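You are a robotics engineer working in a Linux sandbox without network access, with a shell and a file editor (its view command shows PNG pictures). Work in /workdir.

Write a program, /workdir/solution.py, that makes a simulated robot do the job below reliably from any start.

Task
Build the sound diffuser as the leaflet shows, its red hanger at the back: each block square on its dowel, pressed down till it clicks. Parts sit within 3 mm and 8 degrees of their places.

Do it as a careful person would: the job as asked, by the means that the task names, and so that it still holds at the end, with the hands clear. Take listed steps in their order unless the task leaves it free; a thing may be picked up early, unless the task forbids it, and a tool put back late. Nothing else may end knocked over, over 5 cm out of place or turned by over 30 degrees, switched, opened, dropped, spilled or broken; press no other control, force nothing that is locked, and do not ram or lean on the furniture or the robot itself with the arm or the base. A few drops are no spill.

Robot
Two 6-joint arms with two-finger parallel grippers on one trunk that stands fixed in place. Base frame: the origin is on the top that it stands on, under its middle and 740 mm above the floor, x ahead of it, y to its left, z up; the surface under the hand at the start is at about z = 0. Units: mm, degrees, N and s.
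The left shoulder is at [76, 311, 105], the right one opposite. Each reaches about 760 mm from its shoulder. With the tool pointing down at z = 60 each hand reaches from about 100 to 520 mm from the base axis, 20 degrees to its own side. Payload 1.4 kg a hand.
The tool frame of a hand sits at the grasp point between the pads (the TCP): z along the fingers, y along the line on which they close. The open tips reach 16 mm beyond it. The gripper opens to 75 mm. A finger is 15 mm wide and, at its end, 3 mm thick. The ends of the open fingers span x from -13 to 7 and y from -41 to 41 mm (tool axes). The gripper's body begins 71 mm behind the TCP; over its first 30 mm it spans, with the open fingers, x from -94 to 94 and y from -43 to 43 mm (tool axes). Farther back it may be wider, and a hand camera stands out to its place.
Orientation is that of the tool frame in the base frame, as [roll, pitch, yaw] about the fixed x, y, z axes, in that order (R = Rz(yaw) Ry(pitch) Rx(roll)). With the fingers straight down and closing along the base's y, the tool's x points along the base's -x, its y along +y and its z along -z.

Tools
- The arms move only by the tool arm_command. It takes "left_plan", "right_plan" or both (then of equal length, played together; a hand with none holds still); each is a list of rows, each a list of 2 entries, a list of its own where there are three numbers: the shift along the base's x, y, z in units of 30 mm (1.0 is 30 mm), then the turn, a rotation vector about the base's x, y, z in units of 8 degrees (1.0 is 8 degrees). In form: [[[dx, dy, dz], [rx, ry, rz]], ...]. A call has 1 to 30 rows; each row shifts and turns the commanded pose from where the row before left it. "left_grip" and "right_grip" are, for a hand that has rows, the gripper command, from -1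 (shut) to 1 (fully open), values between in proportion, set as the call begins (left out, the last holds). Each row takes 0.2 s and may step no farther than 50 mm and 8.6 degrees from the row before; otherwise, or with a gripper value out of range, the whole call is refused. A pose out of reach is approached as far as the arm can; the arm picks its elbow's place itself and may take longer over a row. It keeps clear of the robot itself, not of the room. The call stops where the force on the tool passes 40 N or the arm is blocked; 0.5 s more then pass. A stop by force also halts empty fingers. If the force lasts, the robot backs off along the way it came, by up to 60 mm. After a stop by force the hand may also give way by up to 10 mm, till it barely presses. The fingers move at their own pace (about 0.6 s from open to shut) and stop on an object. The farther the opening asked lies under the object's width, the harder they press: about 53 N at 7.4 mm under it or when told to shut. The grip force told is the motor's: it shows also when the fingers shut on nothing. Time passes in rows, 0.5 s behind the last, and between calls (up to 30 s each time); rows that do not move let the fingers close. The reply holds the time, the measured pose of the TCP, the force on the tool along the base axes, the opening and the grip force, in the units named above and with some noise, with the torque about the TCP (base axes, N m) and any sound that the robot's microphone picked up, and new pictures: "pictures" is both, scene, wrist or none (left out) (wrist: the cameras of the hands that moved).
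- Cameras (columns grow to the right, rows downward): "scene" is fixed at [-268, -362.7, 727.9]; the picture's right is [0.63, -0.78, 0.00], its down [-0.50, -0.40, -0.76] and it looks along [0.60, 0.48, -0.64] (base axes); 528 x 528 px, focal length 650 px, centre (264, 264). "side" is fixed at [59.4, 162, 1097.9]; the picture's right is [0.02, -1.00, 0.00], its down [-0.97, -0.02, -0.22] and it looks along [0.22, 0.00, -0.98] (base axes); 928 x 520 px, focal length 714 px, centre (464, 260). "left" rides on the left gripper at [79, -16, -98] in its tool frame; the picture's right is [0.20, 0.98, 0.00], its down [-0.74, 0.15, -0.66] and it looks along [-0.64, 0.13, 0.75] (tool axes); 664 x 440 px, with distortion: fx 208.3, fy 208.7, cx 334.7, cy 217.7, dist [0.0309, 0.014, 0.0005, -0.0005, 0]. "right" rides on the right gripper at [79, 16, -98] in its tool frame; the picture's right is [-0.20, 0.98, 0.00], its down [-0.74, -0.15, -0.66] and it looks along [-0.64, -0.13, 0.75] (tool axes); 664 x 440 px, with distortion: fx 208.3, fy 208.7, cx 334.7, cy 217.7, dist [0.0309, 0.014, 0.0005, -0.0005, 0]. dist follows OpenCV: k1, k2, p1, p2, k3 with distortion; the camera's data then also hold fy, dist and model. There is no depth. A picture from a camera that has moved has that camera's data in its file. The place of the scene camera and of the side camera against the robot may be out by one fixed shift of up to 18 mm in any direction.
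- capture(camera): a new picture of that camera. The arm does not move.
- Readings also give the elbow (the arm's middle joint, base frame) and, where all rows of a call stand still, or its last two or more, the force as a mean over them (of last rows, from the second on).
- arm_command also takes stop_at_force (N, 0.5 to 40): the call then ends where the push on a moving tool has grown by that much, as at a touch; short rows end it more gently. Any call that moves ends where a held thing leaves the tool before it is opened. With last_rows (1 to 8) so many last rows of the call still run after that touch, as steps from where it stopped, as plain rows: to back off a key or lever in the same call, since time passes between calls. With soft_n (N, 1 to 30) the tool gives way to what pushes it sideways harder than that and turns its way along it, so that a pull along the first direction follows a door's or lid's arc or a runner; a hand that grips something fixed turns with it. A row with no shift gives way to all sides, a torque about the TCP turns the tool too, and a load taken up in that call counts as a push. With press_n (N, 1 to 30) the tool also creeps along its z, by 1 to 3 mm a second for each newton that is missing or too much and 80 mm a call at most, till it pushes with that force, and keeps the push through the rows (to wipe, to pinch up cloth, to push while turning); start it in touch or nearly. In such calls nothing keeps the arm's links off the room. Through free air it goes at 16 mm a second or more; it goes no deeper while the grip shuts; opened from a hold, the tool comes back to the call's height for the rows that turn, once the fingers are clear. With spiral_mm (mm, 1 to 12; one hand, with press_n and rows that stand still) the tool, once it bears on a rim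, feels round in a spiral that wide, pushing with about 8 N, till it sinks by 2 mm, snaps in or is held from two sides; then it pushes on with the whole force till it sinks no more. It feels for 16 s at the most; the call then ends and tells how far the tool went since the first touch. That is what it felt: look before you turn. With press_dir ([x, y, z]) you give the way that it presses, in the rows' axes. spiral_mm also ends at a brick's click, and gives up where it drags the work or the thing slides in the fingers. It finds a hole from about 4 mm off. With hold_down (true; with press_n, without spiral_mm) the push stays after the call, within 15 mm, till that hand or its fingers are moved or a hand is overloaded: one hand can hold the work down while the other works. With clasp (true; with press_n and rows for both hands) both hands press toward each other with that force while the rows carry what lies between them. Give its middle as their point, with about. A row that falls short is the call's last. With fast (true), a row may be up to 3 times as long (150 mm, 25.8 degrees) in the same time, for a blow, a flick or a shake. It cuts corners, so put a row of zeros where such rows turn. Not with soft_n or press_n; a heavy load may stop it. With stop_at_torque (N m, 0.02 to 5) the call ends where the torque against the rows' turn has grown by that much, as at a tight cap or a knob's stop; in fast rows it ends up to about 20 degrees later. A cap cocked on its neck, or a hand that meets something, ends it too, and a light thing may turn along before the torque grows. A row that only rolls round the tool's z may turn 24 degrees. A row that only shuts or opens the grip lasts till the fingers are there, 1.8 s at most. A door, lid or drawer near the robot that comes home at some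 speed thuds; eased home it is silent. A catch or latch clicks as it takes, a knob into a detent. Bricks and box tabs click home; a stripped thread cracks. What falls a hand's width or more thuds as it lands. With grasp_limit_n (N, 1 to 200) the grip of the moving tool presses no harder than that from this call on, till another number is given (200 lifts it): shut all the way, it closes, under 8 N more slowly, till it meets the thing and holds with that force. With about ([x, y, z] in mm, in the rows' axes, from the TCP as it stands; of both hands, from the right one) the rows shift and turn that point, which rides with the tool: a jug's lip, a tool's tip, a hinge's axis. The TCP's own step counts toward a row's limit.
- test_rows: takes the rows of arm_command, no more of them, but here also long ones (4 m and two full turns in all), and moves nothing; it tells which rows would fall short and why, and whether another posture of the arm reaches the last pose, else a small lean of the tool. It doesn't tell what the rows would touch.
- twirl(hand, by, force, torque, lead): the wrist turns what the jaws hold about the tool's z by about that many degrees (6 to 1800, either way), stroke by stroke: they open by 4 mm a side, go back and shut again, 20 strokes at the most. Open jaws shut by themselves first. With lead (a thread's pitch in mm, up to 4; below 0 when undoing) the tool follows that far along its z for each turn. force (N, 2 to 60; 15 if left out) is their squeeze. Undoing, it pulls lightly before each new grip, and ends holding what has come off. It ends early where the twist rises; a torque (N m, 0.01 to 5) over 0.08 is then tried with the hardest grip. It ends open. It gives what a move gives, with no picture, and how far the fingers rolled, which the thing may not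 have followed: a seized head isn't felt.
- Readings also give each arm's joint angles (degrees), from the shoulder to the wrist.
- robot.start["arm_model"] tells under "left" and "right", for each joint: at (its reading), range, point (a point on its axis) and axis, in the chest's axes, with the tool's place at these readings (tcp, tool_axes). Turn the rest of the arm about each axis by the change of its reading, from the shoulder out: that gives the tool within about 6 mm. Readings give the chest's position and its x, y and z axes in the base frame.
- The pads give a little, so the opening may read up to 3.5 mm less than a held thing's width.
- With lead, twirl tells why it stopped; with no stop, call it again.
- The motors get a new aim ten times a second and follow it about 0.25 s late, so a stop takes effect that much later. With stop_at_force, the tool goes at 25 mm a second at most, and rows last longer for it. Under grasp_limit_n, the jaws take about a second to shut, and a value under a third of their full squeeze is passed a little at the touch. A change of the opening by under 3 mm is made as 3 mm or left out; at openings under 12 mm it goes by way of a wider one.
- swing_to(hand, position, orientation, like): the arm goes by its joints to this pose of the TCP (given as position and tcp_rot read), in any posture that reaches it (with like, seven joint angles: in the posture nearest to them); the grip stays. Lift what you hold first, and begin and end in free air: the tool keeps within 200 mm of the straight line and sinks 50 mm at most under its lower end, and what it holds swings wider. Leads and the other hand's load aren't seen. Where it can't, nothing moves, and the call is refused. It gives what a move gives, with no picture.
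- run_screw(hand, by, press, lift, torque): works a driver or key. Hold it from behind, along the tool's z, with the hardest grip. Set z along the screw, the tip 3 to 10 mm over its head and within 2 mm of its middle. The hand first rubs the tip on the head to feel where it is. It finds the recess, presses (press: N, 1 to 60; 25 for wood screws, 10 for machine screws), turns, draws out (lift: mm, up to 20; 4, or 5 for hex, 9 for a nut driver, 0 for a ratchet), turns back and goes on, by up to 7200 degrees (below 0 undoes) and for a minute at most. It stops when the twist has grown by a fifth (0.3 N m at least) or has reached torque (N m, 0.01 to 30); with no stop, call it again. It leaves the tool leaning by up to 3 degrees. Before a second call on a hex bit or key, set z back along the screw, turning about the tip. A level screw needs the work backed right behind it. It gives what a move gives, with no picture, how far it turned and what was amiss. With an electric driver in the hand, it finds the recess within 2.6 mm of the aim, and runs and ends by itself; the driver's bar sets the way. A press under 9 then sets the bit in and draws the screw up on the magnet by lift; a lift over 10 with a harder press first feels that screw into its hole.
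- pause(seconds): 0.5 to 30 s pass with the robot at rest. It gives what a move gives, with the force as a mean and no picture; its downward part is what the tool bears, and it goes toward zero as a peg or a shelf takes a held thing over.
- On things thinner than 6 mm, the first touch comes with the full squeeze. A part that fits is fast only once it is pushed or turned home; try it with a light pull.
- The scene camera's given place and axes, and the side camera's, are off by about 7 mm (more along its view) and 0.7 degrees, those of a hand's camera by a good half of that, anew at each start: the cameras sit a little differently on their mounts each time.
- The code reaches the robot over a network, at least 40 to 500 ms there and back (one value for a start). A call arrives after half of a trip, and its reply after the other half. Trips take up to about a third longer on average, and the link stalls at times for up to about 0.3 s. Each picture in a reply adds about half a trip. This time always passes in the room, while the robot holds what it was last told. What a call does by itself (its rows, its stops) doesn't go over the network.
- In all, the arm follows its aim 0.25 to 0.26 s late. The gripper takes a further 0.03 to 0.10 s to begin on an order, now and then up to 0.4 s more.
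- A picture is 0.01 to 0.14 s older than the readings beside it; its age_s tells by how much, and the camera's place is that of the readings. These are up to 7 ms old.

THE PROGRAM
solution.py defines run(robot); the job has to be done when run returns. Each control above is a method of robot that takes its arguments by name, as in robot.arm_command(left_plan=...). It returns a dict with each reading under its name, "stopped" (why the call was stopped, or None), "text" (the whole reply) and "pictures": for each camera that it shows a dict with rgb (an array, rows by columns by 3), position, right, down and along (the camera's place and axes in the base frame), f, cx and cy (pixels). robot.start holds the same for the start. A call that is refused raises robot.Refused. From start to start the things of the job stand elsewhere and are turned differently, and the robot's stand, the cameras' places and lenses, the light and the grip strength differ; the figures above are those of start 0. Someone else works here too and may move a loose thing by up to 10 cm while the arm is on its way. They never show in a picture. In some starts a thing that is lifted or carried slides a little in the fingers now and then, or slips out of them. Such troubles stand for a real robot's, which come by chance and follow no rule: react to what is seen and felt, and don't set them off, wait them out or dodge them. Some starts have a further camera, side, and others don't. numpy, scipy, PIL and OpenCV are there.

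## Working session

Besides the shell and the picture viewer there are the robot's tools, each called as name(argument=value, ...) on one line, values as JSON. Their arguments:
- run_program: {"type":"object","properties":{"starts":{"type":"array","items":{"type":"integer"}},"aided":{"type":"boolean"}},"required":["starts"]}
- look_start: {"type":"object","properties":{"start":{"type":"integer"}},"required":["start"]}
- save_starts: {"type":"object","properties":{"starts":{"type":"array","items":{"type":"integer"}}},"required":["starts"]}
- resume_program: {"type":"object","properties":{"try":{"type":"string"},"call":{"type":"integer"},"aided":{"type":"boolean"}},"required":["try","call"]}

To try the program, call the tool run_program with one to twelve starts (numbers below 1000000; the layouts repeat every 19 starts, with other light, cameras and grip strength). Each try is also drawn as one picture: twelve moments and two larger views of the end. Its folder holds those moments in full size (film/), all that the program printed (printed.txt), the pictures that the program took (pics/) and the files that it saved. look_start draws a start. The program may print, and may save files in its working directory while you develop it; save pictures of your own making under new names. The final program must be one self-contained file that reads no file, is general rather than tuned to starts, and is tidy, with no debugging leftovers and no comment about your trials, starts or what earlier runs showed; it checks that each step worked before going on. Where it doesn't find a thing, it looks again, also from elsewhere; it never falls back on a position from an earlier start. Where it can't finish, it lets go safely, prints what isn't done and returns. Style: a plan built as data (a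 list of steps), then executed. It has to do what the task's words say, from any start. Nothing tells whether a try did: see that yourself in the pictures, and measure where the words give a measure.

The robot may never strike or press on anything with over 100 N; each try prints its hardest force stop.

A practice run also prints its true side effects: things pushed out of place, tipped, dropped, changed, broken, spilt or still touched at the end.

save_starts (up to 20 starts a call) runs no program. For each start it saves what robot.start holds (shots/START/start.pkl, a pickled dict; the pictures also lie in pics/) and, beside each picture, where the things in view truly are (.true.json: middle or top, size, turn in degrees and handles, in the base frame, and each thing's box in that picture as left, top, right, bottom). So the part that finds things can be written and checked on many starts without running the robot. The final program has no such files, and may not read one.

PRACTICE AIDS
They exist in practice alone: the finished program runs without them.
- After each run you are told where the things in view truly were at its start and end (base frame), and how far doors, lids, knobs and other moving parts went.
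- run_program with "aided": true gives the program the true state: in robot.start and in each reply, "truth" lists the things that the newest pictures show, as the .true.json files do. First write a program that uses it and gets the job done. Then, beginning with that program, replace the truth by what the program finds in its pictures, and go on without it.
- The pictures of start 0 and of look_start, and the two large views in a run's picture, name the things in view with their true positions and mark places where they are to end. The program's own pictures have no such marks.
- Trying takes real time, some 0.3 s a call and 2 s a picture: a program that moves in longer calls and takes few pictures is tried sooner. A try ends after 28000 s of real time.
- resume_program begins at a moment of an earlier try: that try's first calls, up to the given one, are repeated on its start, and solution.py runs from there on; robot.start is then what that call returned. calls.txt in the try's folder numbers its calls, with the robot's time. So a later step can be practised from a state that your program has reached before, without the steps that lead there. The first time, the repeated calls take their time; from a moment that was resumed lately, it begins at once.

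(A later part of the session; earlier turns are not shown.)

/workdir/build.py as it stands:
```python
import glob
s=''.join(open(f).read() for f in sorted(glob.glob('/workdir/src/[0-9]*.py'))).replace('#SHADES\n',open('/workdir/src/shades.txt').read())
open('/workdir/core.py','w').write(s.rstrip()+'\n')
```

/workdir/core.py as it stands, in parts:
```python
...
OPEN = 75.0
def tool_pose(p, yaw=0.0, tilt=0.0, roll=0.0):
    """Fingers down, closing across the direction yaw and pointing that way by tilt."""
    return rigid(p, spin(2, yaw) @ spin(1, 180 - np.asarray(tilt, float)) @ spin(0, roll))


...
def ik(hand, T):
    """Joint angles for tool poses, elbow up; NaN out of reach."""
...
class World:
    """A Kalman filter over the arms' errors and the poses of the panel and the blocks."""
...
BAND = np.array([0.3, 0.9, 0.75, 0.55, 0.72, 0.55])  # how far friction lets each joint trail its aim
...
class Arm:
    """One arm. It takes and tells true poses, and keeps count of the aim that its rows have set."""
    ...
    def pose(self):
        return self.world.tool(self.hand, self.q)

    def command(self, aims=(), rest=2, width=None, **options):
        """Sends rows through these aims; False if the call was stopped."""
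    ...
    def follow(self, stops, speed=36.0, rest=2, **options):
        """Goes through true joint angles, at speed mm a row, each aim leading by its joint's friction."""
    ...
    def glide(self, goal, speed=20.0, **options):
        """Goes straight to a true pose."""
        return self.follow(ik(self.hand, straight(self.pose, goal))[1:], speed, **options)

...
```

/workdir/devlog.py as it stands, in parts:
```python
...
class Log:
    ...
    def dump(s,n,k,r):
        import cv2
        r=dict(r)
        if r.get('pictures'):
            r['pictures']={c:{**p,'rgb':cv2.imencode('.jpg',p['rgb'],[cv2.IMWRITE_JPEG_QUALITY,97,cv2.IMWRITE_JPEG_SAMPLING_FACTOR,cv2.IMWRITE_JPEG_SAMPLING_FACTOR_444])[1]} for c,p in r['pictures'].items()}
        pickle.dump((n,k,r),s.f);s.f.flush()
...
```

```bash
cd /workdir && cat src/2_pictures.py; cat fr.py show.py devlog.py
```

```text
# ------------------------------------------------------------------------------------- pictures

# Each material's shades as Gaussians over log green, log red/green and log green/blue, taken
# against the table top: weight, mean, and the upper triangle of the inverse covariance's root.
SHADES = (
#SHADES
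)
MATERIALS = tuple(dict.fromkeys(shade[0] for shade in SHADES))


def tones(rgb):
    r, g, b = cv2.split(np.log(cv2.GaussianBlur(rgb.astype(np.float32), (0, 0), 0.8) + 2))
    return np.dstack([g, r - g, g - b])


def table_tone(tone, before=None):
    """The tone of the lit table top, the least red of the bright and nearly grey things in view."""
    t = tone[:260:3, ::3].reshape(-1, 3)
    t = t[(t[:, 0] > 3.6) & (t[:, 1] > -0.25) & (t[:, 1] < 0.22) & (t[:, 2] > 0.02) & (t[:, 2] < 0.5)]
    if before is not None:
        t = t[(abs(t[:, 1] - before[1]) < 0.07) & (abs(t[:, 0] - before[0]) < 0.7)]
        if len(t) < 1500:
            return before
    t = t[abs(t[:, 1] - np.percentile(t[:, 1], 25)) < 0.04]
    return np.median(t[t[:, 0] >= np.median(t[:, 0])], axis=0)


def classify(tone):
    """For each material, how likely each pixel shows it."""
    odds = {name: 0 for name in MATERIALS}
    for name, weight, mean, root in SHADES:
        U = np.zeros((3, 3), np.float32)
        U[np.triu_indices(3)] = root
        d = cv2.transform(tone, np.c_[U, -U @ np.float32(mean)])
        odds[name] = odds[name] + weight * U.diagonal().prod() * (1 + cv2.transform(d * d, np.ones((1, 3))) / 8) ** -5.5
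    total = sum(odds.values()) + 0.002
    return {name: (value / total).astype(np.float32) for name, value in odds.items()}


def sample(image, pixels):
    """The image's values at any array of pixel positions; 0 outside it."""
    flat = pixels.reshape(-1, 2)
    grid = np.zeros((len(flat) // 1000 + 1, 1000, 2), np.float32)
    grid.reshape(-1, 2)[:len(flat)] = flat
    values = cv2.remap(image, grid, None, cv2.INTER_LINEAR)
    return values.reshape((-1,) + image.shape[2:])[:len(flat)].reshape(pixels.shape[:-1] + image.shape[2:])


class View:
    """A picture from a hand's camera, with the joint readings and opening that go with it."""

    def __init__(self, picture, hand, q, width, white):
        self.hand, self.q, self.width = hand, q, width
        self.focal = np.float32([picture["f"], picture["fy"]])
        self.centre = np.float32([picture["cx"], picture["cy"]])
        self.lens = [float(k) for k in picture["dist"]]
        self.image = cv2.GaussianBlur(picture["rgb"].astype(np.float32), (0, 0), 0.6)
        tone = tones(picture["rgb"])
        self.white = table_tone(tone, white)
        self.shows = classify(tone - self.white)
        self.pose = self.clear = None
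        self.blurs = {}

    def place(self, tool, mount):
        """Sets the camera's pose and masks out the gripper."""
        self.pose = tool @ mount
        mask = np.zeros(self.image.shape[:2], np.uint8)
        body = np.array([[x, y, z] for x in (12, -90) for y in (-50, 50) for z in (-66, -135)], float)
        for part in (*finger_points(self.width), body):
            fill(mask, self.pixels(apply(inv(mount), part)))
        mask[[0, -1]] = mask[:, [0, -1]] = 1
        self.clear = 1 - cv2.dilate(mask, np.ones((7, 7), np.uint8)).astype(np.float32)

    def pixels(self, points):
        """Where points given in the camera's frame show."""
        k1, k2, p1, p2, k3 = self.lens
        depth = np.maximum(points[..., 2], 1)
        x, y = points[..., 0] / depth, points[..., 1] / depth
        r = np.minimum(x * x + y * y, 6)
        bent = np.stack([x * k + 2 * p1 * x * y + p2 * (r + 2 * x * x),
                         y * k + p1 * (r + 2 * y * y) + 2 * p2 * x * y], -1)
        return np.clip(bent * self.focal + self.centre, -3000, 3000)

    def project(self, points):
        return self.pixels((points - self.pose[:3, 3]) @ self.pose[:3, :3])

    def sees(self, points):
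        return sample(self.clear, self.project(points)) > 0.99

    def blurred(self, material, sigma):
        key = material, 2 ** round(np.log2(max(sigma, 1)))
        if key not in self.blurs:
            self.blurs[key] = cv2.GaussianBlur(self.shows[material], (0, 0), key[1])
        return self.blurs[key]


def fill(mask, pixels):
    cv2.fillConvexPoly(mask, cv2.convexHull(np.round(pixels).astype(np.int32)), 1)


# Edges are rows of: a point, the normals of the two faces that meet there, material, kind.
SOLID, BRIGHT = 0, 1  # the edge of a box; the border of a lit patch within the same material


def edge_rows(points, first, second, material, kind=SOLID):
    rows = np.zeros((len(points), 11))
    rows[:, :3], rows[:, 3:6], rows[:, 6:9], rows[:, 9:] = points, first, second, (MATERIALS.index(material), kind)
    return rows


def box_edges(half, material, spacing):
    rows = []
    for along, s, t in itertools.product(range(3), (-1, 1), (-1, 1)):
        d, first, second = np.roll(np.eye(3), -along, axis=0) * [[1], [s], [t]]
        count = max(2, round(2 * half[along] / spacing))
        steps = ((np.arange(count) + 0.5) / count * 2 - 1)[:, None]
        rows.append(edge_rows((first + second + d * steps) * half, first, second, material))
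    return np.vstack(rows)


def moved_edges(T, edges):
    R = T[:3, :3]
    return np.hstack([apply(T, edges[:, :3]), edges[:, 3:6] @ R.T, edges[:, 6:9] @ R.T, edges[:, 9:]])


def block_half(colour):
    return np.array([WIDTH, WIDTH, HEIGHT[colour]]) / 2


@lru_cache(None)
def block_edges(colour, spacing=5.0):
    return box_edges(block_half(colour), colour, spacing)


@lru_cache(None)
def panel_edges():
    board = np.r_[PANEL_HALF, (RIM_TOP - UNDERSIDE) / 2]
    inner = box_edges(board - (RIM_WIDTH, RIM_WIDTH, 0), "wood", 6.0)
    inner = inner[inner[:, 2] > board[2] - 0.1]
    inner[:, 3:9] *= (-1, -1, 1, -1, -1, 1)
    inner[:, 10] = BRIGHT
    rows = [moved_edges(rigid(Z * (RIM_TOP - board[2])), np.vstack([box_edges(board, "wood", 6.0), inner]))]
    hanger = moved_edges(rigid(HANGER.mean(0)), box_edges((HANGER[1] - HANGER[0]) / 2, "red", 12.0))
    rows.append(hanger[hanger[:, 1] > HANGER[0, 1] + 1])
    ring = spin(2, np.arange(0, 360, 36)) @ X
    for slot in SLOTS:
        rows.append(edge_rows(slot_place(slot) + ring * DOWEL_RADIUS + Z * DOWEL_TOP, ring, Z, "wood", BRIGHT))
    return np.vstack(rows)


def hidden(points, eye, boxes):
    """Which points lie behind one of the boxes."""
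    result = np.zeros(len(points), bool)
    for pose, half in boxes:
        start = (points - pose[:3, 3]) @ pose[:3, :3]
        ray = (eye - points) @ pose[:3, :3] + 1e-9
        a, b = (half - 0.3 - start) / ray, (0.3 - half - start) / ray
        enter, leave = np.minimum(a, b).max(1), np.maximum(a, b).min(1)
        result |= (enter < leave) & (leave > 0) & (enter < 1)
    return result


def visible_edges(view, edges, boxes):
    """The edge points that the view shows, and which of them lie on an outline."""
    sight = view.pose[:3, 3] - edges[:, :3]
    sight /= norm(sight)[:, None]
    first, second = (sight * edges[:, 3:6]).sum(1), (sight * edges[:, 6:9]).sum(1)
    keep = (np.maximum(first, second) > 0) & view.sees(edges[:, :3])
    outline = (first * second < 0) & (edges[:, 10] == SOLID)
    keep &= outline | (np.minimum(first, second) > 0.15)
    keep[keep] = ~hidden(edges[keep, :3], view.pose[:3, 3], boxes)
    return edges[keep], outline[keep]


def match_edges(view, edges, outline, reach):
    """Searches across each edge point; gives the pixel offset, its gradient in space, and the match's worth."""
    points, out = edges[:, :3], edges[:, 3:6] + edges[:, 6:9]
    here = view.project(points)
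    slope = np.stack([view.project(points + axis * 0.1) - here for axis in (X, Y, Z)], -1) * 10
    along = (slope @ np.cross(edges[:, 3:6], edges[:, 6:9])[..., None])[..., 0]
    along /= norm(along)[:, None] + 1e-9
    across = along[:, ::-1] * (1, -1)
    gradient = (across[:, None] @ slope)[:, 0]
    bright = edges[:, 10] == BRIGHT
    sign = np.sign((gradient * np.where(bright[:, None], edges[:, 3:6] + edges[:, 6:9] - Z, out)).sum(1))[:, None]
    across, gradient = across * sign, gradient * sign
    steps = np.arange(-reach - 2.5, reach + 2.6, 0.5)
    line = here[:, None] + across[:, None] * steps[:, None]
    colour = sum(sample(view.image, line + along[:, None] * k) for k in (-1.2, 0, 1.2)) / 3
    own = np.zeros(line.shape[:2], np.float32)
    for index in np.unique(edges[:, 9]).astype(int):
        rows = edges[:, 9] == index
        own[rows] = sample(view.shows[MATERIALS[index]], line[rows])
    change = colour[:, 5:-3] - colour[:, 3:-5]
    level = colour[:, 4:-4] + 8
    light = change.mean(-1)
    hue = norm(change - level * (light / level.mean(-1))[..., None])
    strength = np.where(bright[:, None], np.maximum(-light, 0), np.hypot(light, 2 * hue))
    inside, outside = own[:, :-8], own[:, 8:]
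    either = np.where(edges[:, 9, None] == MATERIALS.index("cream"), 0.5, 0.05)  # its shaded sides look like wood
    fitting = np.where(outline[:, None], inside * (1.15 - outside), inside * outside + either * (inside + outside))
    contrast = strength / level.mean(-1)
    worth = (fitting * contrast ** 2 / (contrast ** 2 + 0.06 ** 2))[:, 1:-1]
    before, peak, after = strength[:, :-2], strength[:, 1:-1], strength[:, 2:]
    worth = worth * (peak >= before) * (peak > after)
    offset = steps[5:-5] + 0.25 * (before - after) / np.minimum(before - 2 * peak + after, -1e-6)
    best = np.arange(len(edges)), np.argmax(worth * np.exp(-(steps[5:-5] / reach) ** 2), 1)
    worth = np.minimum(worth[best], 1)
    return np.where(worth > 0, offset[best], 0), gradient, worth


def outline_contrast(view, edges, motions, depth):
    """For each motion of an outline, how well it parts its material from the rest."""
    total = np.zeros(len(motions))
    to_camera = (inv(view.pose) @ motions).astype(np.float32)
    scale = view.focal[0] / np.median(norm(edges[:, :3] - view.pose[:3, 3]))
    for index in np.unique(edges[:, 9]).astype(int):
        rows = edges[edges[:, 9] == index].astype(np.float32)
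        out = (rows[:, 3:6] + rows[:, 6:9]) * depth
        inner, outer = (view.pixels(apply(to_camera, rows[:, :3] + s * out)) for s in (-1, 1))
        shows = view.blurred(MATERIALS[index], 0.5 * depth * scale)
        total += ((sample(shows, inner) - sample(shows, outer) - 0.2) * sample(view.clear, inner)
                  * sample(view.clear, outer)).sum(1)
    return total


def seek(outlines, centre, covariance, rng, tries=300):
    """The twist about centre that lays outlines (pairs of view and edges) best on their pictures."""
    root = np.linalg.cholesky(covariance + 1e-6 * np.eye(6))
    points = np.vstack([edges[:, :3] for _, edges in outlines])
    spread = np.sqrt(np.trace(covariance[:3, :3]) / 3) + np.radians(
        np.sqrt(np.trace(covariance[3:, 3:]) / 3)) * np.median(norm(points - centre))
    mean, shape = np.zeros(6), np.eye(6)
    for _ in range(int(np.clip(4 + 2.2 * np.log2(spread), 4, 14))):
        draws = mean + rng.normal(size=(tries, 6)) @ np.linalg.cholesky(shape).T
        draws[0] = mean
        motions = about(draws @ root.T, centre)
        depth = np.clip(spread * 0.8, 2, 10)
        score = sum(outline_contrast(view, edges[::1 + len(edges) // 250], motions, depth) for view, edges in outlines)
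        best = draws[np.argsort(0.15 * norm(draws) ** 2 - score)[:tries // 12]]
        mean, shape = best.mean(0), 0.35 * shape + 0.65 * np.cov(best.T)
        spread *= 0.75
    return root @ mean


FACE = np.stack([*np.meshgrid(*[np.arange(-14.0, 15)] * 2), np.zeros((29, 29))], -1)


def hole_size(eyes, face, boxes):
    """For cameras at eyes, how many pixels wide a hole in this end face (z outward) would look."""
    sight = eyes - face[:3, 3]
    size = 1700 * sight @ face[:3, 2] / norm(sight) ** 2
    for point in apply(face, FACE[4::20, 4::20].reshape(-1, 3)):
        size[hidden(np.tile(point, (len(eyes), 1)), eyes, boxes)] = 0
    return size


def hole_evidence(view, face, colour, boxes):
    """Above 0 if the end face shows the dark spot of a hole, below 0 if it is plain."""
    size, points = hole_size(view.pose[None, :3, 3], face, boxes)[0], apply(face, FACE)
    if size < 1.4 or not view.sees(points[4:-4, 4:-4]).all():
        return 0.0
    pixels, ring = view.project(points), norm(FACE) > 7
    if sample(view.shows[colour], pixels)[ring].mean() < 0.8:
        return 0.0
    patch = np.log(sample(view.image, pixels).sum(-1) + 6)
    x, y = FACE[..., 0], FACE[..., 1]
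    shading = np.stack([x ** 0, x, y, x * x, x * y, y * y], -1)
    dark = cv2.GaussianBlur(shading @ np.linalg.lstsq(shading[ring], patch[ring], rcond=None)[0] - patch, (0, 0), 1.5)
    grain = dark[ring].std()
    evidence = np.clip((dark[norm(FACE) <= 2.5].max() - 0.1 - grain) / (0.03 + grain), -3, 4)
    return evidence * min(size / (2 if evidence > 0 else 4), 1) ** 2


def end_faces(pose, colour):
    """The frames of a block's bottom and top, z outward."""
    return pose @ rigid(np.outer((-1, 1), Z) * HEIGHT[colour] / 2, spin(0, (180, 0)))


def finger_tips(views):
    """Pixels of the two open fingertips: what stays dark through all these views."""
    grey = np.percentile([view.image[140:260, 220:460].mean(-1) for view in views], 80, axis=0)
    tips = []
    for u, v in views[0].pixels(apply(inv(MOUNT[views[0].hand]), FINGER_TIPS)) - (220, 140):
        left, top = max(int(u) - 18, 0), max(int(v) - 18, 0)
        patch = cv2.resize(grey[top:int(v) + 26, left:int(u) + 18], None, fx=4, fy=4)
        dark = patch < (np.percentile(patch, 4) + np.median(patch[:50])) / 2
        count, labels, stats, _ = cv2.connectedComponentsWithStats(dark.astype(np.uint8))
        if count < 2:
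            return None
        rows, columns = np.nonzero(labels == 1 + stats[1:, cv2.CC_STAT_AREA].argmax())
        tips.append((np.array([columns[rows < rows.min() + 6].mean(), rows.min()]) - 1.5) / 4 + (left + 220, top + 140))
    return np.array(tips)


from dv import *
np.set_printoptions(precision=2)
def leads(f):
    L=load(f+'/log.pkl');cmd={h:read_pose(L[0][2],h) for h in HANDS};q={h:ik(h,cmd[h]) for h in HANDS};out=[];i=0
    for n,k,r in L[1:]:
        if n=='note':continue
        i+=1
        if n!='arm_command':continue
        for h in HANDS:
            if h+'_plan' not in k:continue
            A=[ik(h,cmd[h])]
            for s,t in k[h+'_plan']:
                cmd[h]=rigid(cmd[h][:3,3]+np.array(s)*30,turn(np.array(t)*8)@cmd[h][:3,:3]);A.append(ik(h,cmd[h]))
            T=read_pose(r,h);q1=ik(h,T)
            if r['stopped']:cmd[h]=T
            out.append(dict(i=i,h=h,A=np.array(A),q0=q[h],q=q1,F=np.array(r[h+'_wrist_force']),w=r[h+'_gripper_width'],stop=r['stopped'],rest=sum(not np.any(x) for x in k[h+'_plan'])));q[h]=q1
    return out
if __name__=='__main__':
    for d in leads(sys.argv[1]):
        if int(sys.argv[2])<=d['i']<=int(sys.argv[3]):print(d['i'],d['h'][0],len(d['A'])-1,d['rest'],'dq',d['q']-d['q0'],'lead',d['A'][-1]-d['q'],'F',d['F'][2])
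from dv import *
class Run:
    def __init__(s,f):
        A=load(f+'/log.pkl');s.calls=[x for x in A if x[0]!='note'];s.states={x[1]['n']:x[1]['state'] for x in A if x[0]=='note'}
    def reading(s,i,h):
        while h+'_position' not in s.calls[i][2]:i-=1
        r=s.calls[i][2];return ik(h,read_pose(r,h)),r[h+'_gripper_width']
    def world(s,i):
        w=World();e,T=s.states[max(k for k in s.states if k<=i)];w.errors={h:v.copy() for h,v in e.items()}
        for t,(c,p,h,sl,su) in zip([w.panel]+w.blocks,T):t.pose,t.hand,t.slot,t.sure=p,h,sl,su
        return w
    def view(s,i,w=None):
        n,k,r=s.calls[i];h=k['camera'];first=next(x[2]['pictures'][h] for x in s.calls[1:] if x[0]=='capture' and x[1]['camera']==h)
        v=View(r['pictures'][h],h,*s.reading(i,h),table_tone(tones(first['rgb'])));(w or s.world(i)).place_view(v);return v
    def truth(s,i,name):return [t for t in s.calls[i][2].get('truth',[]) if name in t['name']]
if __name__=='__main__':
    R=Run(sys.argv[1]);ims=[];sc=float(sys.argv[2])
    for a in sys.argv[3:]:
        i=int(a.rstrip('cr'));w=R.world(i) if i>=min(R.states) else R.world(min(R.states));v=R.view(i,w)
        im=cv2.resize(classes(v),None,fx=sc,fy=sc) if a[-1]=='c' else cv2.resize(np.clip(v.image[:,:,::-1]*1.3,0,255).astype('u1'),None,fx=sc,fy=sc) if a[-1]=='r' else overlay(w,v,s=sc,gain=1.3)
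        im=im[:int(330*sc)];cv2.putText(im,a,(4,20),0,.7,(255,255,255),2);ims.append(im)
    cv2.imwrite('tmp/a.png',mont(ims,max(1,int(2000//(664*sc)))))
import pickle,numpy as np,os,time
class Log:
    """Wraps the robot and records each call with its reply."""
    def __init__(s,robot):
        s.r=robot;s.start=robot.start;s.Refused=robot.Refused;s.f=open('log.pkl','wb');s.n=0
        s.dump('start',{},robot.start)
    def dump(s,n,k,r):
        import cv2
        r=dict(r)
        if r.get('pictures'):
            r['pictures']={c:{**p,'rgb':cv2.imencode('.jpg',p['rgb'],[cv2.IMWRITE_JPEG_QUALITY,97,cv2.IMWRITE_JPEG_SAMPLING_FACTOR,cv2.IMWRITE_JPEG_SAMPLING_FACTOR_444])[1]} for c,p in r['pictures'].items()}
        pickle.dump((n,k,r),s.f);s.f.flush()
    def note(s,**k): pickle.dump(('note',k,{}),s.f);s.f.flush()
    def __getattr__(s,n):
        f=getattr(s.r,n)
        def g(**k):
            r=f(**k);s.n+=1;s.dump(n,k,r);return r
        return g
def load(path):
    import cv2
    out=[]
    with open(path,'rb') as f:
        while True:
            try:n,k,r=pickle.load(f)
            except Exception:break
            for p in (r.get('pictures') or {}).values(): p['rgb']=cv2.imdecode(p['rgb'],1)
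            out.append((n,k,r))
    return out
```

View /workdir/tmp/a.png

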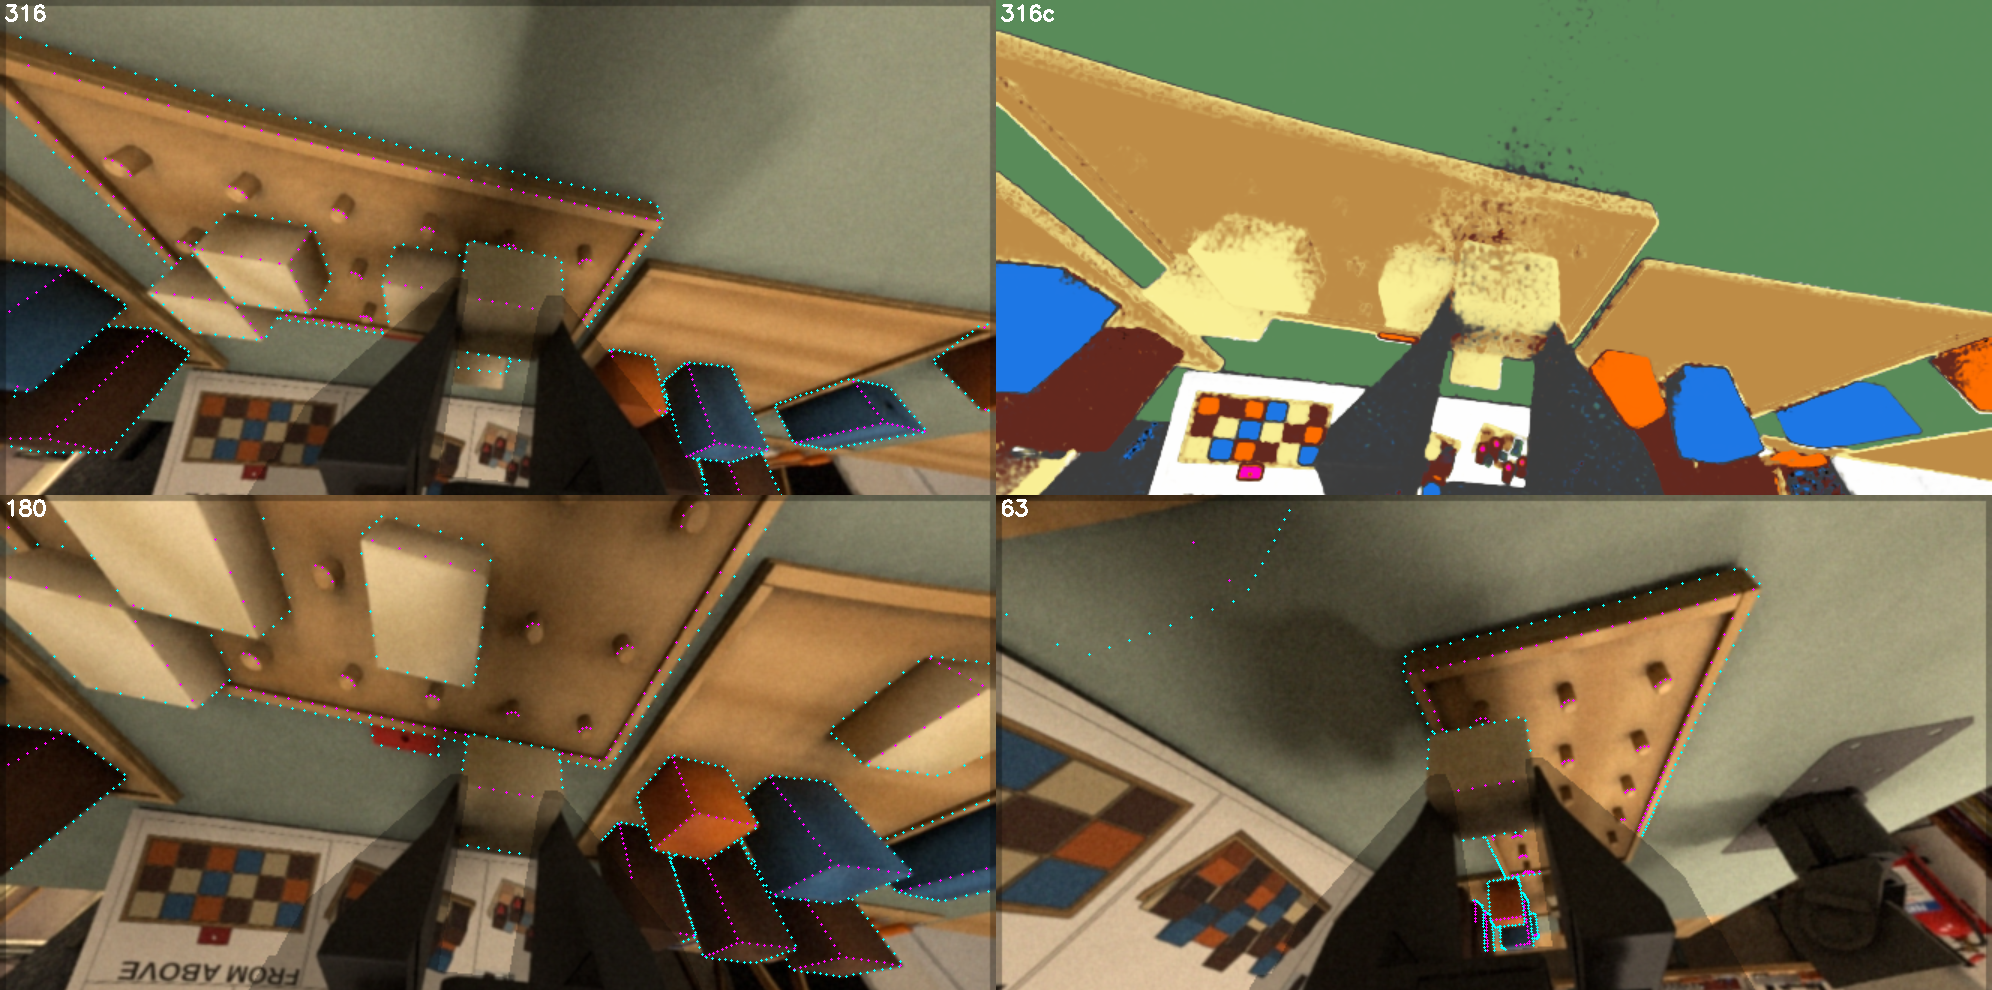

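```bash
cd /workdir && export OMP_NUM_THREADS=1 && sed -n 1,110p runs/011_start0/trace.txt | cut -c1-220
```

```text
[36] find <16>
[36] pick cream#1|[ 274.2 -253.4   15. ]s6.0 right T[ 273.5 -253.3   31. ]t10y-3
[38]     look right  wood:0/0.00[ 0.2  0.1 -0.   0.  -0.   0.1] cream:44/0.82[ 1.1  0.2  0.  -0.  -0.  -0.3] 
[45] insert cream#1(hand)[ 3.4  0.  16.6]s6.0 (0 5)
[47]     look right  wood:94/0.97[ 0.  -0.4  0.  -0.   0.  -0. ] cream:24/0.96[-1.2 -0.2 -1.6 -0.   0.9 -0.1] 
[48]       cmd settle  foot[ 2.5 -1.5 14.8] lean[-1.1  0.5] yaw0.1 F [1.8 2.8 0.3] w 39.2  
[49]       cmd settle  foot[ 0.6 -0.6 22.4] lean[-0.1  0. ] yaw-0.0 F [-0.7  0.4 -0.9] w 39.2  
[50]     look right  wood:96/0.96[ 0.1  0.1  0.  -0.   0.  -0. ] cream:24/1.00[ 0.1 -0.  -0.2 -0.   0.3 -0. ] 
[51]       cmd settle  foot[ 0.9 -1.3 19.5] lean[-0.4  0.1] yaw0.1 F [1.3 3.4 0.4] w 39.2  
[52]       cmd settle  foot[ 0.1 -0.8 19.5] lean[-0.2  0. ] yaw0.1 F [2.2 2.2 0. ] w 39.2  
[52] lower right  
[53]       cmd lower  foot[-0.1  0.4  7.5] lean[0.2 0.1] yaw0.0 F [1.8 2.6 0.4] w 39.2  
[54]       cmd lower  foot[-1.6 -0.9 -0. ] lean[ 0.2 -0.1] yaw-0.0 F [-0.3  1.8  6.6] w 39.2  
[55]       cmd press  foot[-1.4 -2.  -2.2] lean[0.1 0.3] yaw0.1 F [-0.4  0.1 10.9] w 39.2  
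[56]       cmd press  foot[-1.7 -2.1 -4. ] lean[0.1 0.5] yaw0.0 F [ 1.2  1.7 19.5] w 39.2 snap 
[57]       cmd relax  foot[-2.3 -1.3 -0.9] lean[0.4 0.2] yaw-0.1 F [1.  0.1 0.7] w 39.2  
[58]       cmd grip  foot[-2.5 -1.5 -1. ] lean[0.4 0.2] yaw-0.1 F [-0.4 -0.2 -0.1] w 52.2  
[59] pick cream#8|[ 316.2 -113.2   21.2]s6.0 right T[ 314.4 -113.3   37.1]t15y4
[61]     look right  wood:40/0.70[-0.1 -0.4 -0.   0.  -0.  -0.1] cream:44/0.95[ 0.   0.1 -0.1 -0.   0.  -0.3] 
[68] insert cream#8(hand)[ 1.7  0.  16.3]s6.0 (1 4)
[70]     look right  wood:115/0.86[-0.3  0.2  0.  -0.   0.   0.1] cream:23/1.00[-0.1 -0.1 -0.6 -0.   1.1  0. ] 
[71]       cmd settle  foot[ 3.1 -0.  31.6] lean[-1.4  0.7] yaw-0.1 F [2.  3.1 1.1] w 39.2  
[72]       cmd settle  foot[-0.3  0.1 40.6] lean[ 0.5 -0.2] yaw0.3 F [1.9 2.3 0.3] w 39.2  
[73]     look right  wood:112/0.85[ 0.   0.3  0.  -0.   0.   0. ] cream:23/1.00[ 0.2 -0.  -0.3  0.   0.3  0. ] 
[74]       cmd settle  foot[ 0.2 -0.6 36.5] lean[ 0.1 -0.1] yaw0.1 F [0.  0.  0.7] w 39.2  
[74] lower right  
[75]       cmd lower  foot[ 2.4 -2.1 21.4] lean[-0.6  0.3] yaw0.2 F [ 0.2 -1.3  0.1] w 39.2  
[76]       cmd lower  foot[ 4.2 -0.8 12.5] lean[-0.8  0.5] yaw-0.3 F [ 0.3 -0.2  6. ] w 39.2  
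[77]       cmd lower  foot[ 3.2 -2.2 12.1] lean[-0.5  0.3] yaw-0.1 F [ 0.7  0.5 10.7] w 39.2  
[77]   !! lower -> False
[78]       cmd insert  foot[ 4.2 -2.6 35.1] lean[-0.9  0.5] yaw0.0 F [-2.2 -3.2 -1.2] w 39.2  
[79]       cmd settle  foot[ 0.2 -0.6 39. ] lean[-0.3  0. ] yaw0.1 F [ 0.2 -2.6 -1.6] w 39.2  
[80]     look right  wood:111/0.86[-0.   0.2 -0.  -0.   0.  -0. ] cream:23/1.00[ 0.1 -0.  -0.3 -0.  -0.1  0. ] 
[81]       cmd settle  foot[-0.6 -0.  36.9] lean[ 0.  -0.1] yaw0.3 F [ 0.6  0.6 -1.2] w 39.2  
[81] lower right  
[82]       cmd lower  foot[ 2.  -1.5 21. ] lean[-0.6  0.3] yaw0.0 F [ 1.4  2.8 -0.3] w 39.2  
[83]       cmd lower  foot[ 2.3 -1.8 14.6] lean[-0.1  0.1] yaw0.0 F [1.7 0.8 3.2] w 39.2  
[84]       cmd lower  foot[-2.5  1.1 -0.2] lean[ 1.9 -0.5] yaw-0.3 F [ 0.8  0.4 -0.1] w 39.2 snap stopped in row 3 (right hand): it sank and bears again, or is held from two sides; the commanded pose is now the measured 
[85]       cmd lower  foot[-1.9  0.7 -0.4] lean[ 0.4 -0.2] yaw-0.2 F [-2.7 -3.8  1.3] w 39.2  
[86]       cmd relax  foot[-1.8  1.   0.1] lean[ 0.4 -0.2] yaw-0.3 F [-0.6 -2.1  0. ] w 39.2  
[87]       cmd grip  foot[-2.   0.9  0.1] lean[ 0.4 -0.2] yaw-0.3 F [-0.9 -1.3  0.1] w 52.2  
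[88] pick cream#13|[298.6 -20.2  21.5]s6.0 left T[297.8 -20.1  37.5]t10y1
[91]     look left  wood:133/0.75[-0.  -0.1  0.  -0.   0.   0.3] cream:44/0.93[-0.3 -0.1  0.   0.  -0.1 -0. ] 
[97] insert cream#13(hand)[ 2.  0. 16.]s6.0 (1 2)
[99]     look left  wood:129/0.90[ 0.7  0.1 -0.  -0.   0.  -0.2] cream:24/1.00[-1.   0.1  1.  -0.   0.1  0.1] 
[100]       cmd settle  foot[-1.  -1.8 24. ] lean[0.4 0.3] yaw-0.0 F [-0.3 -0.2  0. ] w 39.2  
[101]       cmd settle  foot[ 0.4 -0.9 22.2] lean[-0.3  0.3] yaw-0.2 F [-0.1 -0.6  1.6] w 39.2  
[102]     look left  wood:123/0.87[ 0.1 -0.1 -0.   0.   0.  -0. ] cream:24/1.00[-0.2  0.1 -0.   0.   0.2 -0. ] 
[103]       cmd settle  foot[ 0.6 -0.3 18.6] lean[ 0.2 -0.2] yaw0.5 F [ 1.5 -0.1 -0.5] w 39.2  
[103] lower left  
[104]       cmd lower  foot[ 1.3 -0.1  5.5] lean[-0.1  0.5] yaw0.5 F [ 1.4 -0.3  1.1] w 39.2  
[105]       cmd lower  foot[0.3 0.6 1.1] lean[0.1 0. ] yaw0.1 F [0.8 0.1 7.3] w 39.2  
[106]       cmd press  foot[ 0.8 -0.3  0.5] lean[0.1 0.2] yaw-0.0 F [ 0.6 -0.1 12.7] w 39.2  
[107]       cmd press  foot[ 0.7 -0.6 -0.9] lean[0.2 0.4] yaw-0.0 F [ 0.2  1.7 17.7] w 39.2 snap 
[108]       cmd relax  foot[1.5 0.2 0.3] lean[0.1 0.2] yaw0.1 F [-0.2  1.8 -0.3] w 39.2  
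[109]       cmd grip  foot[1.5 0.2 0.3] lean[0.1 0.2] yaw0.1 F [-0.1  0.8 -0.3] w 52.2  
[110] pick cream#10|[293.5 390.3  21.4]s6.0 left T[292.7 390.2  37.5]t10y6
[112]     look left  wood:63/0.92[-0.2  0.4 -0.  -0.   0.   0.1] cream:44/0.93[ 0.1 -0.2  0.   0.  -0.   0.5] 
[118] insert cream#10(hand)[ 2.6  0.  16.1]s6.0 (0 1)
[120]     look left  wood:118/0.82[-0.1 -0.2 -0.  -0.   0.  -0. ] cream:24/0.96[-1.2  0.1 -0.2  0.   0.3  0.1] 
[121]       cmd settle  foot[ 0.4 -3.4 37.4] lean[-0.1  0.9] yaw0.1 F [-0.6  0.3  0.3] w 39.2  
[122]       cmd settle  foot[-1.   0.3 40. ] lean[0.4 0.1] yaw0.2 F [ 0.1  2.  -0.7] w 39.2  
[123]     look left  wood:110/0.75[-0.1 -0.1 -0.  -0.   0.  -0. ] cream:24/0.96[-0.1  0.   0.1  0.  -0.1 -0. ] 
[124]       cmd settle  foot[ 1.   1.4 37.5] lean[-0.3 -0.2] yaw0.1 F [ 1.4  0.  -0.3] w 39.2  
[125]       cmd settle  foot[ 0.2 -0.1 35. ] lean[-0.1 -0. ] yaw0.1 F [ 0.  -0.1  1.2] w 39.2  
[125] lower left  
[126]       cmd lower  foot[-2.  -2.4 20.7] lean[0.5 0.8] yaw0.3 F [-0.4  0.1  0.4] w 39.2  
[127]       cmd lower  foot[-1.  -4.4 13.2] lean[0.2 0.9] yaw0.1 F [-0.7  0.6  8.6] w 39.2  
[128]       cmd lower  foot[-0.9 -4.4 12.7] lean[0.2 0.8] yaw-0.1 F [-2.9  0.2 15.5] w 39.2  
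[128]   !! lower -> False
[129]       cmd insert  foot[-0.5 -7.1 37.4] lean[0.  1.4] yaw-0.2 F [-0.3  0.8 -1. ] w 39.2  
[130]       cmd settle  foot[-0.1 -0.4 41.4] lean[0.1 0.1] yaw0.7 F [-0.4 -0.7 -0.8] w 39.2  
[131]       cmd settle  foot[ 2.1  0.4 39.8] lean[-0.6 -0.1] yaw0.4 F [ 1.4 -0.3 -0.3] w 39.2  
[132]     look left  wood:112/0.78[ 0.   0.1 -0.  -0.   0.  -0. ] cream:24/0.96[-0.1  0.   0.1  0.  -0.2 -0. ] cream:26/0.38[ 0.  0. -0.  0. -0.  0.] GONE cream#5|[294.4 464.9  21.3]s6.0
[132]   !! insert something isn't where it was
[132] recover
[134] regain
[134] search ([294.4 464.9   0. ]) (0 -60 60 -100 100 30) 2
[136]     look left  wood:110/0.96[ 0.   0.4  0.  -0.   0.   0. ] 
[138]     look left  wood:73/0.95[-0.  -0.   0.  -0.   0.  -0.1] 
[138] find ( )
[138] insert cream#10(hand)[ 0.9  0.1 16.1]s6.0 (0 1)
[140]     look left  wood:119/0.85[ 0.1 -0.4 -0.  -0.   0.   0. ] cream:24/1.00[-0.1  0.   0.1 -0.   0.1 -0. ] 
[141]       cmd settle  foot[ 0.5 -2.7 38.9] lean[0.1 0.7] yaw0.4 F [1.1 0.3 0.4] w 39.2  
[142]       cmd settle  foot[ 1.  -0.5 38.3] lean[-0.2  0.2] yaw0.5 F [ 1.6 -0.9  0.5] w 39.2  
[143]     look left  wood:110/0.78[-0.   0.1 -0.  -0.   0.  -0. ] cream:24/1.00[-0.   0.   0.1  0.  -0.  -0. ] cream:28/0.43[ 0.  0. -0.  0. -0. -0.] GONE cream#5|[294.5 465.4  21.1]s2.5
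[143]   !! insert something isn't where it was
[143] recover
[145] regain
[145] search ([294.5 465.4   0. ]) (0 -60 60 -100 100 30) 2
[147]     look left  wood:107/0.91[ 0.   0.3 -0.  -0.   0.   0. ] 
[149]     look left  wood:73/0.93[ 0.1  0.   0.  -0.  -0.  -0.1] 
[149] find ( )
[149] insert cream#10(hand)[ 0.8  0.1 16.2]s6.0 (0 1)
[151]     look left  wood:119/0.84[ 0.  -0.5 -0.  -0.   0.   0. ] cream:24/1.00[-0.2  0.   0.2 -0.  -0.  -0. ] 
[152]       cmd settle  foot[ 0.5 -2.2 39.8] lean[0.  0.6] yaw0.4 F [ 1.6  0.  -0.3] w 39.2  
[153]       cmd settle  foot[ 0.4 -1.2 38.1] lean[0.  0.4] yaw0.4 F [ 0.9  0.4 -0.5] w 39.2  
[154]     look left  wood:111/0.77[-0.1  0.  -0.  -0.   0.   0. ] cream:24/0.96[-0.1  0.   0.1  0.  -0.  -0. ] cream:29/0.52[ 0.  0. -0.  0. -0. -0.] GONE cream#5|[294.6 465.4  21.1]s2.8
[154]   !! insert something isn't where it was
[154] recover
[156] regain
[156] search ([294.6 465.4   0. ]) (0 -60 60 -100 100 30) 2
[158]     look left  wood:108/0.94[ 0.1  0.4  0.  -0.   0.   0. ] 
[160]     look left  wood:73/0.96[-0.  -0.   0.  -0.   0.  -0.1] 
[160] find ( )
[160] insert cream#10(hand)[ 0.7  0.1 16.2]s6.0 (0 1)
[162]     look left  wood:120/0.82[ 0.  -0.4 -0.  -0.   0.   0. ] cream:24/0.96[-0.2  0.   0.2 -0.   0.2  0. ] 
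[163]       cmd settle  foot[-1.  -3.4 37.6] lean[0.3 0.8] yaw0.2 F [-0.3 -0.1  0.8] w 39.2  
[164]       cmd settle  foot[ 0.6 -0.9 38.9] lean[-0.   0.3] yaw0.1 F [ 0.1 -0.2 -0.6] w 39.2  
[165]     look left  wood:113/0.76[-0.1 -0.1 -0.  -0.   0.   0. ] cream:24/1.00[-0.   0.  -0.  -0.   0.1 -0. ] 
```

```bash
cd /workdir && export OMP_NUM_THREADS=1 && python3 build.py && cat core.py > solution.py && cat >> solution.py <<'EOF'


def run(robot):
    import pickle
    world = World(); arm = Arm(robot, world, "right"); out = []
    arm.glide(tool_pose(arm.pose[:3, 3] + 45 * Z, 0, 8), width=OPEN)
    arm.follow([ik("right", tool_pose((330, -200, 165), 10, 15))], rest=4)
    def rec(tag):
        out.append((tag, arm.aim.copy(), arm.q.copy(), arm.reply["clock"]))
    rec("start")
    d = np.array([1, 1, -1, 1, 1, 1.0])
    for step, n, rest in ((0.15, 22, 2), (-0.15, 26, 2), (0.5, 10, 2), (-0.5, 10, 2)):
        for i in range(n):
            arm.command([arm.aim + step * d], rest=rest); rec(("ramp", step))
            if i % 5 == 4:
                arm.command(rest=5); rec("wait")
    centre = arm.q.copy()
    rng = np.random.default_rng(1)
    for hold in (1, 2):
        for k in range(8):
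            c = centre + rng.uniform(-0.8, 0.8, 6)
            aims = []
            for i, a in enumerate(np.linspace(1.7, 0.5, 8)):
                aims += [c + (-1) ** i * a * BAND * d] * hold
            arm.command(aims + [c], rest=2); rec(("dither", hold))
    pickle.dump(out, open("exp.pkl", "wb"))
EOF
```

```text
(no output)
```

run_program(starts=[0,18], aided=true)

```text
start 0: the program ran to its end; ended at 183 s after 99 calls; force stops 0; side effects: none; picture: runs/012_start0/film.png
truly, at the start (base frame, mm): diffuser panel middle [294.0, 184.0, 14.0], turned -90.0 degrees; brown diffuser block middle [439.0, 539.0, 51.0], turned -88.0 degrees; brown diffuser block middle [450.0, -12.0, 51.0], turned -82.0 degrees; brown diffuser block middle [439.0, 465.0, 51.0], turned -86.0 degrees; brown diffuser block middle [453.0, -86.0, 51.0], turned -92.0 degrees; brown diffuser block middle [439.0, 391.0, 51.0], turned -93.0 degrees; blue diffuser block middle [428.0, -252.0, 20.0], turned 0.0 degrees; blue diffuser block middle [391.0, 628.0, 20.0], turned -3.0 degrees; blue diffuser block middle [376.0, -15.0, 41.0], turned -83.0 degrees; blue diffuser block middle [365.0, 465.0, 41.0], turned -86.0 degrees; orange diffuser block middle [379.0, -89.0, 31.0], turned -88.0 degrees; orange diffuser block middle [375.0, 397.0, 26.0], turned 7.0 degrees; orange diffuser block middle [382.0, -163.0, 31.0], turned -91.0 degrees; orange diffuser block middle [278.0, 620.0, 20.0], turned 133.0 degrees; cream diffuser block middle [302.0, -18.0, 21.0], turned -89.0 degrees; cream diffuser block middle [291.0, 465.0, 21.0], turned -90.0 degrees
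truly, at the end (base frame, mm): diffuser panel middle [294.0, 184.0, 14.0], turned -90.0 degrees; brown diffuser block middle [439.0, 539.0, 51.0], turned -88.0 degrees; brown diffuser block middle [450.0, -12.0, 51.0], turned -82.0 degrees; brown diffuser block middle [439.0, 465.0, 51.0], turned -86.0 degrees; brown diffuser block middle [453.0, -86.0, 51.0], turned -92.0 degrees; brown diffuser block middle [439.0, 391.0, 51.0], turned -93.0 degrees; blue diffuser block middle [428.0, -252.0, 20.0], turned 0.0 degrees; blue diffuser block middle [391.0, 628.0, 20.0], turned -3.0 degrees; blue diffuser block middle [376.0, -15.0, 41.0], turned -83.0 degrees; blue diffuser block middle [365.0, 465.0, 41.0], turned -86.0 degrees; orange diffuser block middle [379.0, -89.0, 31.0], turned -88.0 degrees; orange diffuser block middle [375.0, 397.0, 26.0], turned 7.0 degrees; orange diffuser block middle [382.0, -163.0, 31.0], turned -91.0 degrees; orange diffuser block middle [278.0, 620.0, 20.0], turned 133.0 degrees; cream diffuser block middle [302.0, -18.0, 21.0], turned -89.0 degrees; cream diffuser block middle [291.0, 465.0, 21.0], turned -90.0 degrees

start 18: the program ran to its end; ended at 182 s after 99 calls; force stops 0; side effects: none; picture: runs/012_start18/film.png
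truly, at the start (base frame, mm): diffuser panel middle [310.0, 180.0, 14.0], turned -30.0 degrees; brown diffuser block middle [439.0, 539.0, 51.0], turned -88.0 degrees; brown diffuser block middle [439.0, -31.0, 51.0], turned -84.0 degrees; brown diffuser block middle [439.0, 465.0, 51.0], turned -86.0 degrees; brown diffuser block middle [439.0, -105.0, 51.0], turned -94.0 degrees; brown diffuser block middle [439.0, 391.0, 51.0], turned -93.0 degrees; blue diffuser block middle [458.0, -253.0, 20.0], turned 2.0 degrees; blue diffuser block middle [379.0, 614.0, 20.0], turned -5.0 degrees; blue diffuser block middle [365.0, -31.0, 41.0], turned -86.0 degrees; blue diffuser block middle [365.0, 465.0, 41.0], turned -86.0 degrees; orange diffuser block middle [365.0, -105.0, 31.0], turned -90.0 degrees; orange diffuser block middle [365.0, 391.0, 31.0], turned -93.0 degrees; orange diffuser block middle [344.0, -268.0, 20.0], turned -77.0 degrees; orange diffuser block middle [272.0, 617.0, 20.0], turned -119.0 degrees; cream diffuser block middle [309.0, -37.0, 21.0], turned -9.0 degrees; cream diffuser block middle [291.0, 465.0, 21.0], turned -90.0 degrees
truly, at the end (base frame, mm): diffuser panel middle [310.0, 180.0, 14.0], turned -30.0 degrees; brown diffuser block middle [439.0, 539.0, 51.0], turned -88.0 degrees; brown diffuser block middle [439.0, -31.0, 51.0], turned -84.0 degrees; brown diffuser block middle [439.0, 465.0, 51.0], turned -86.0 degrees; brown diffuser block middle [439.0, -105.0, 51.0], turned -94.0 degrees; brown diffuser block middle [439.0, 391.0, 51.0], turned -93.0 degrees; blue diffuser block middle [458.0, -253.0, 20.0], turned 2.0 degrees; blue diffuser block middle [379.0, 614.0, 20.0], turned -5.0 degrees; blue diffuser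 block middle [365.0, -31.0, 41.0], turned -86.0 degrees; blue diffuser block middle [365.0, 465.0, 41.0], turned -86.0 degrees; orange diffuser block middle [365.0, -105.0, 31.0], turned -90.0 degrees; orange diffuser block middle [365.0, 391.0, 31.0], turned -93.0 degrees; orange diffuser block middle [344.0, -268.0, 20.0], turned -77.0 degrees; orange diffuser block middle [272.0, 617.0, 20.0], turned -119.0 degrees; cream diffuser block middle [309.0, -37.0, 21.0], turned -9.0 degrees; cream diffuser block middle [291.0, 465.0, 21.0], turned -90.0 degrees
```

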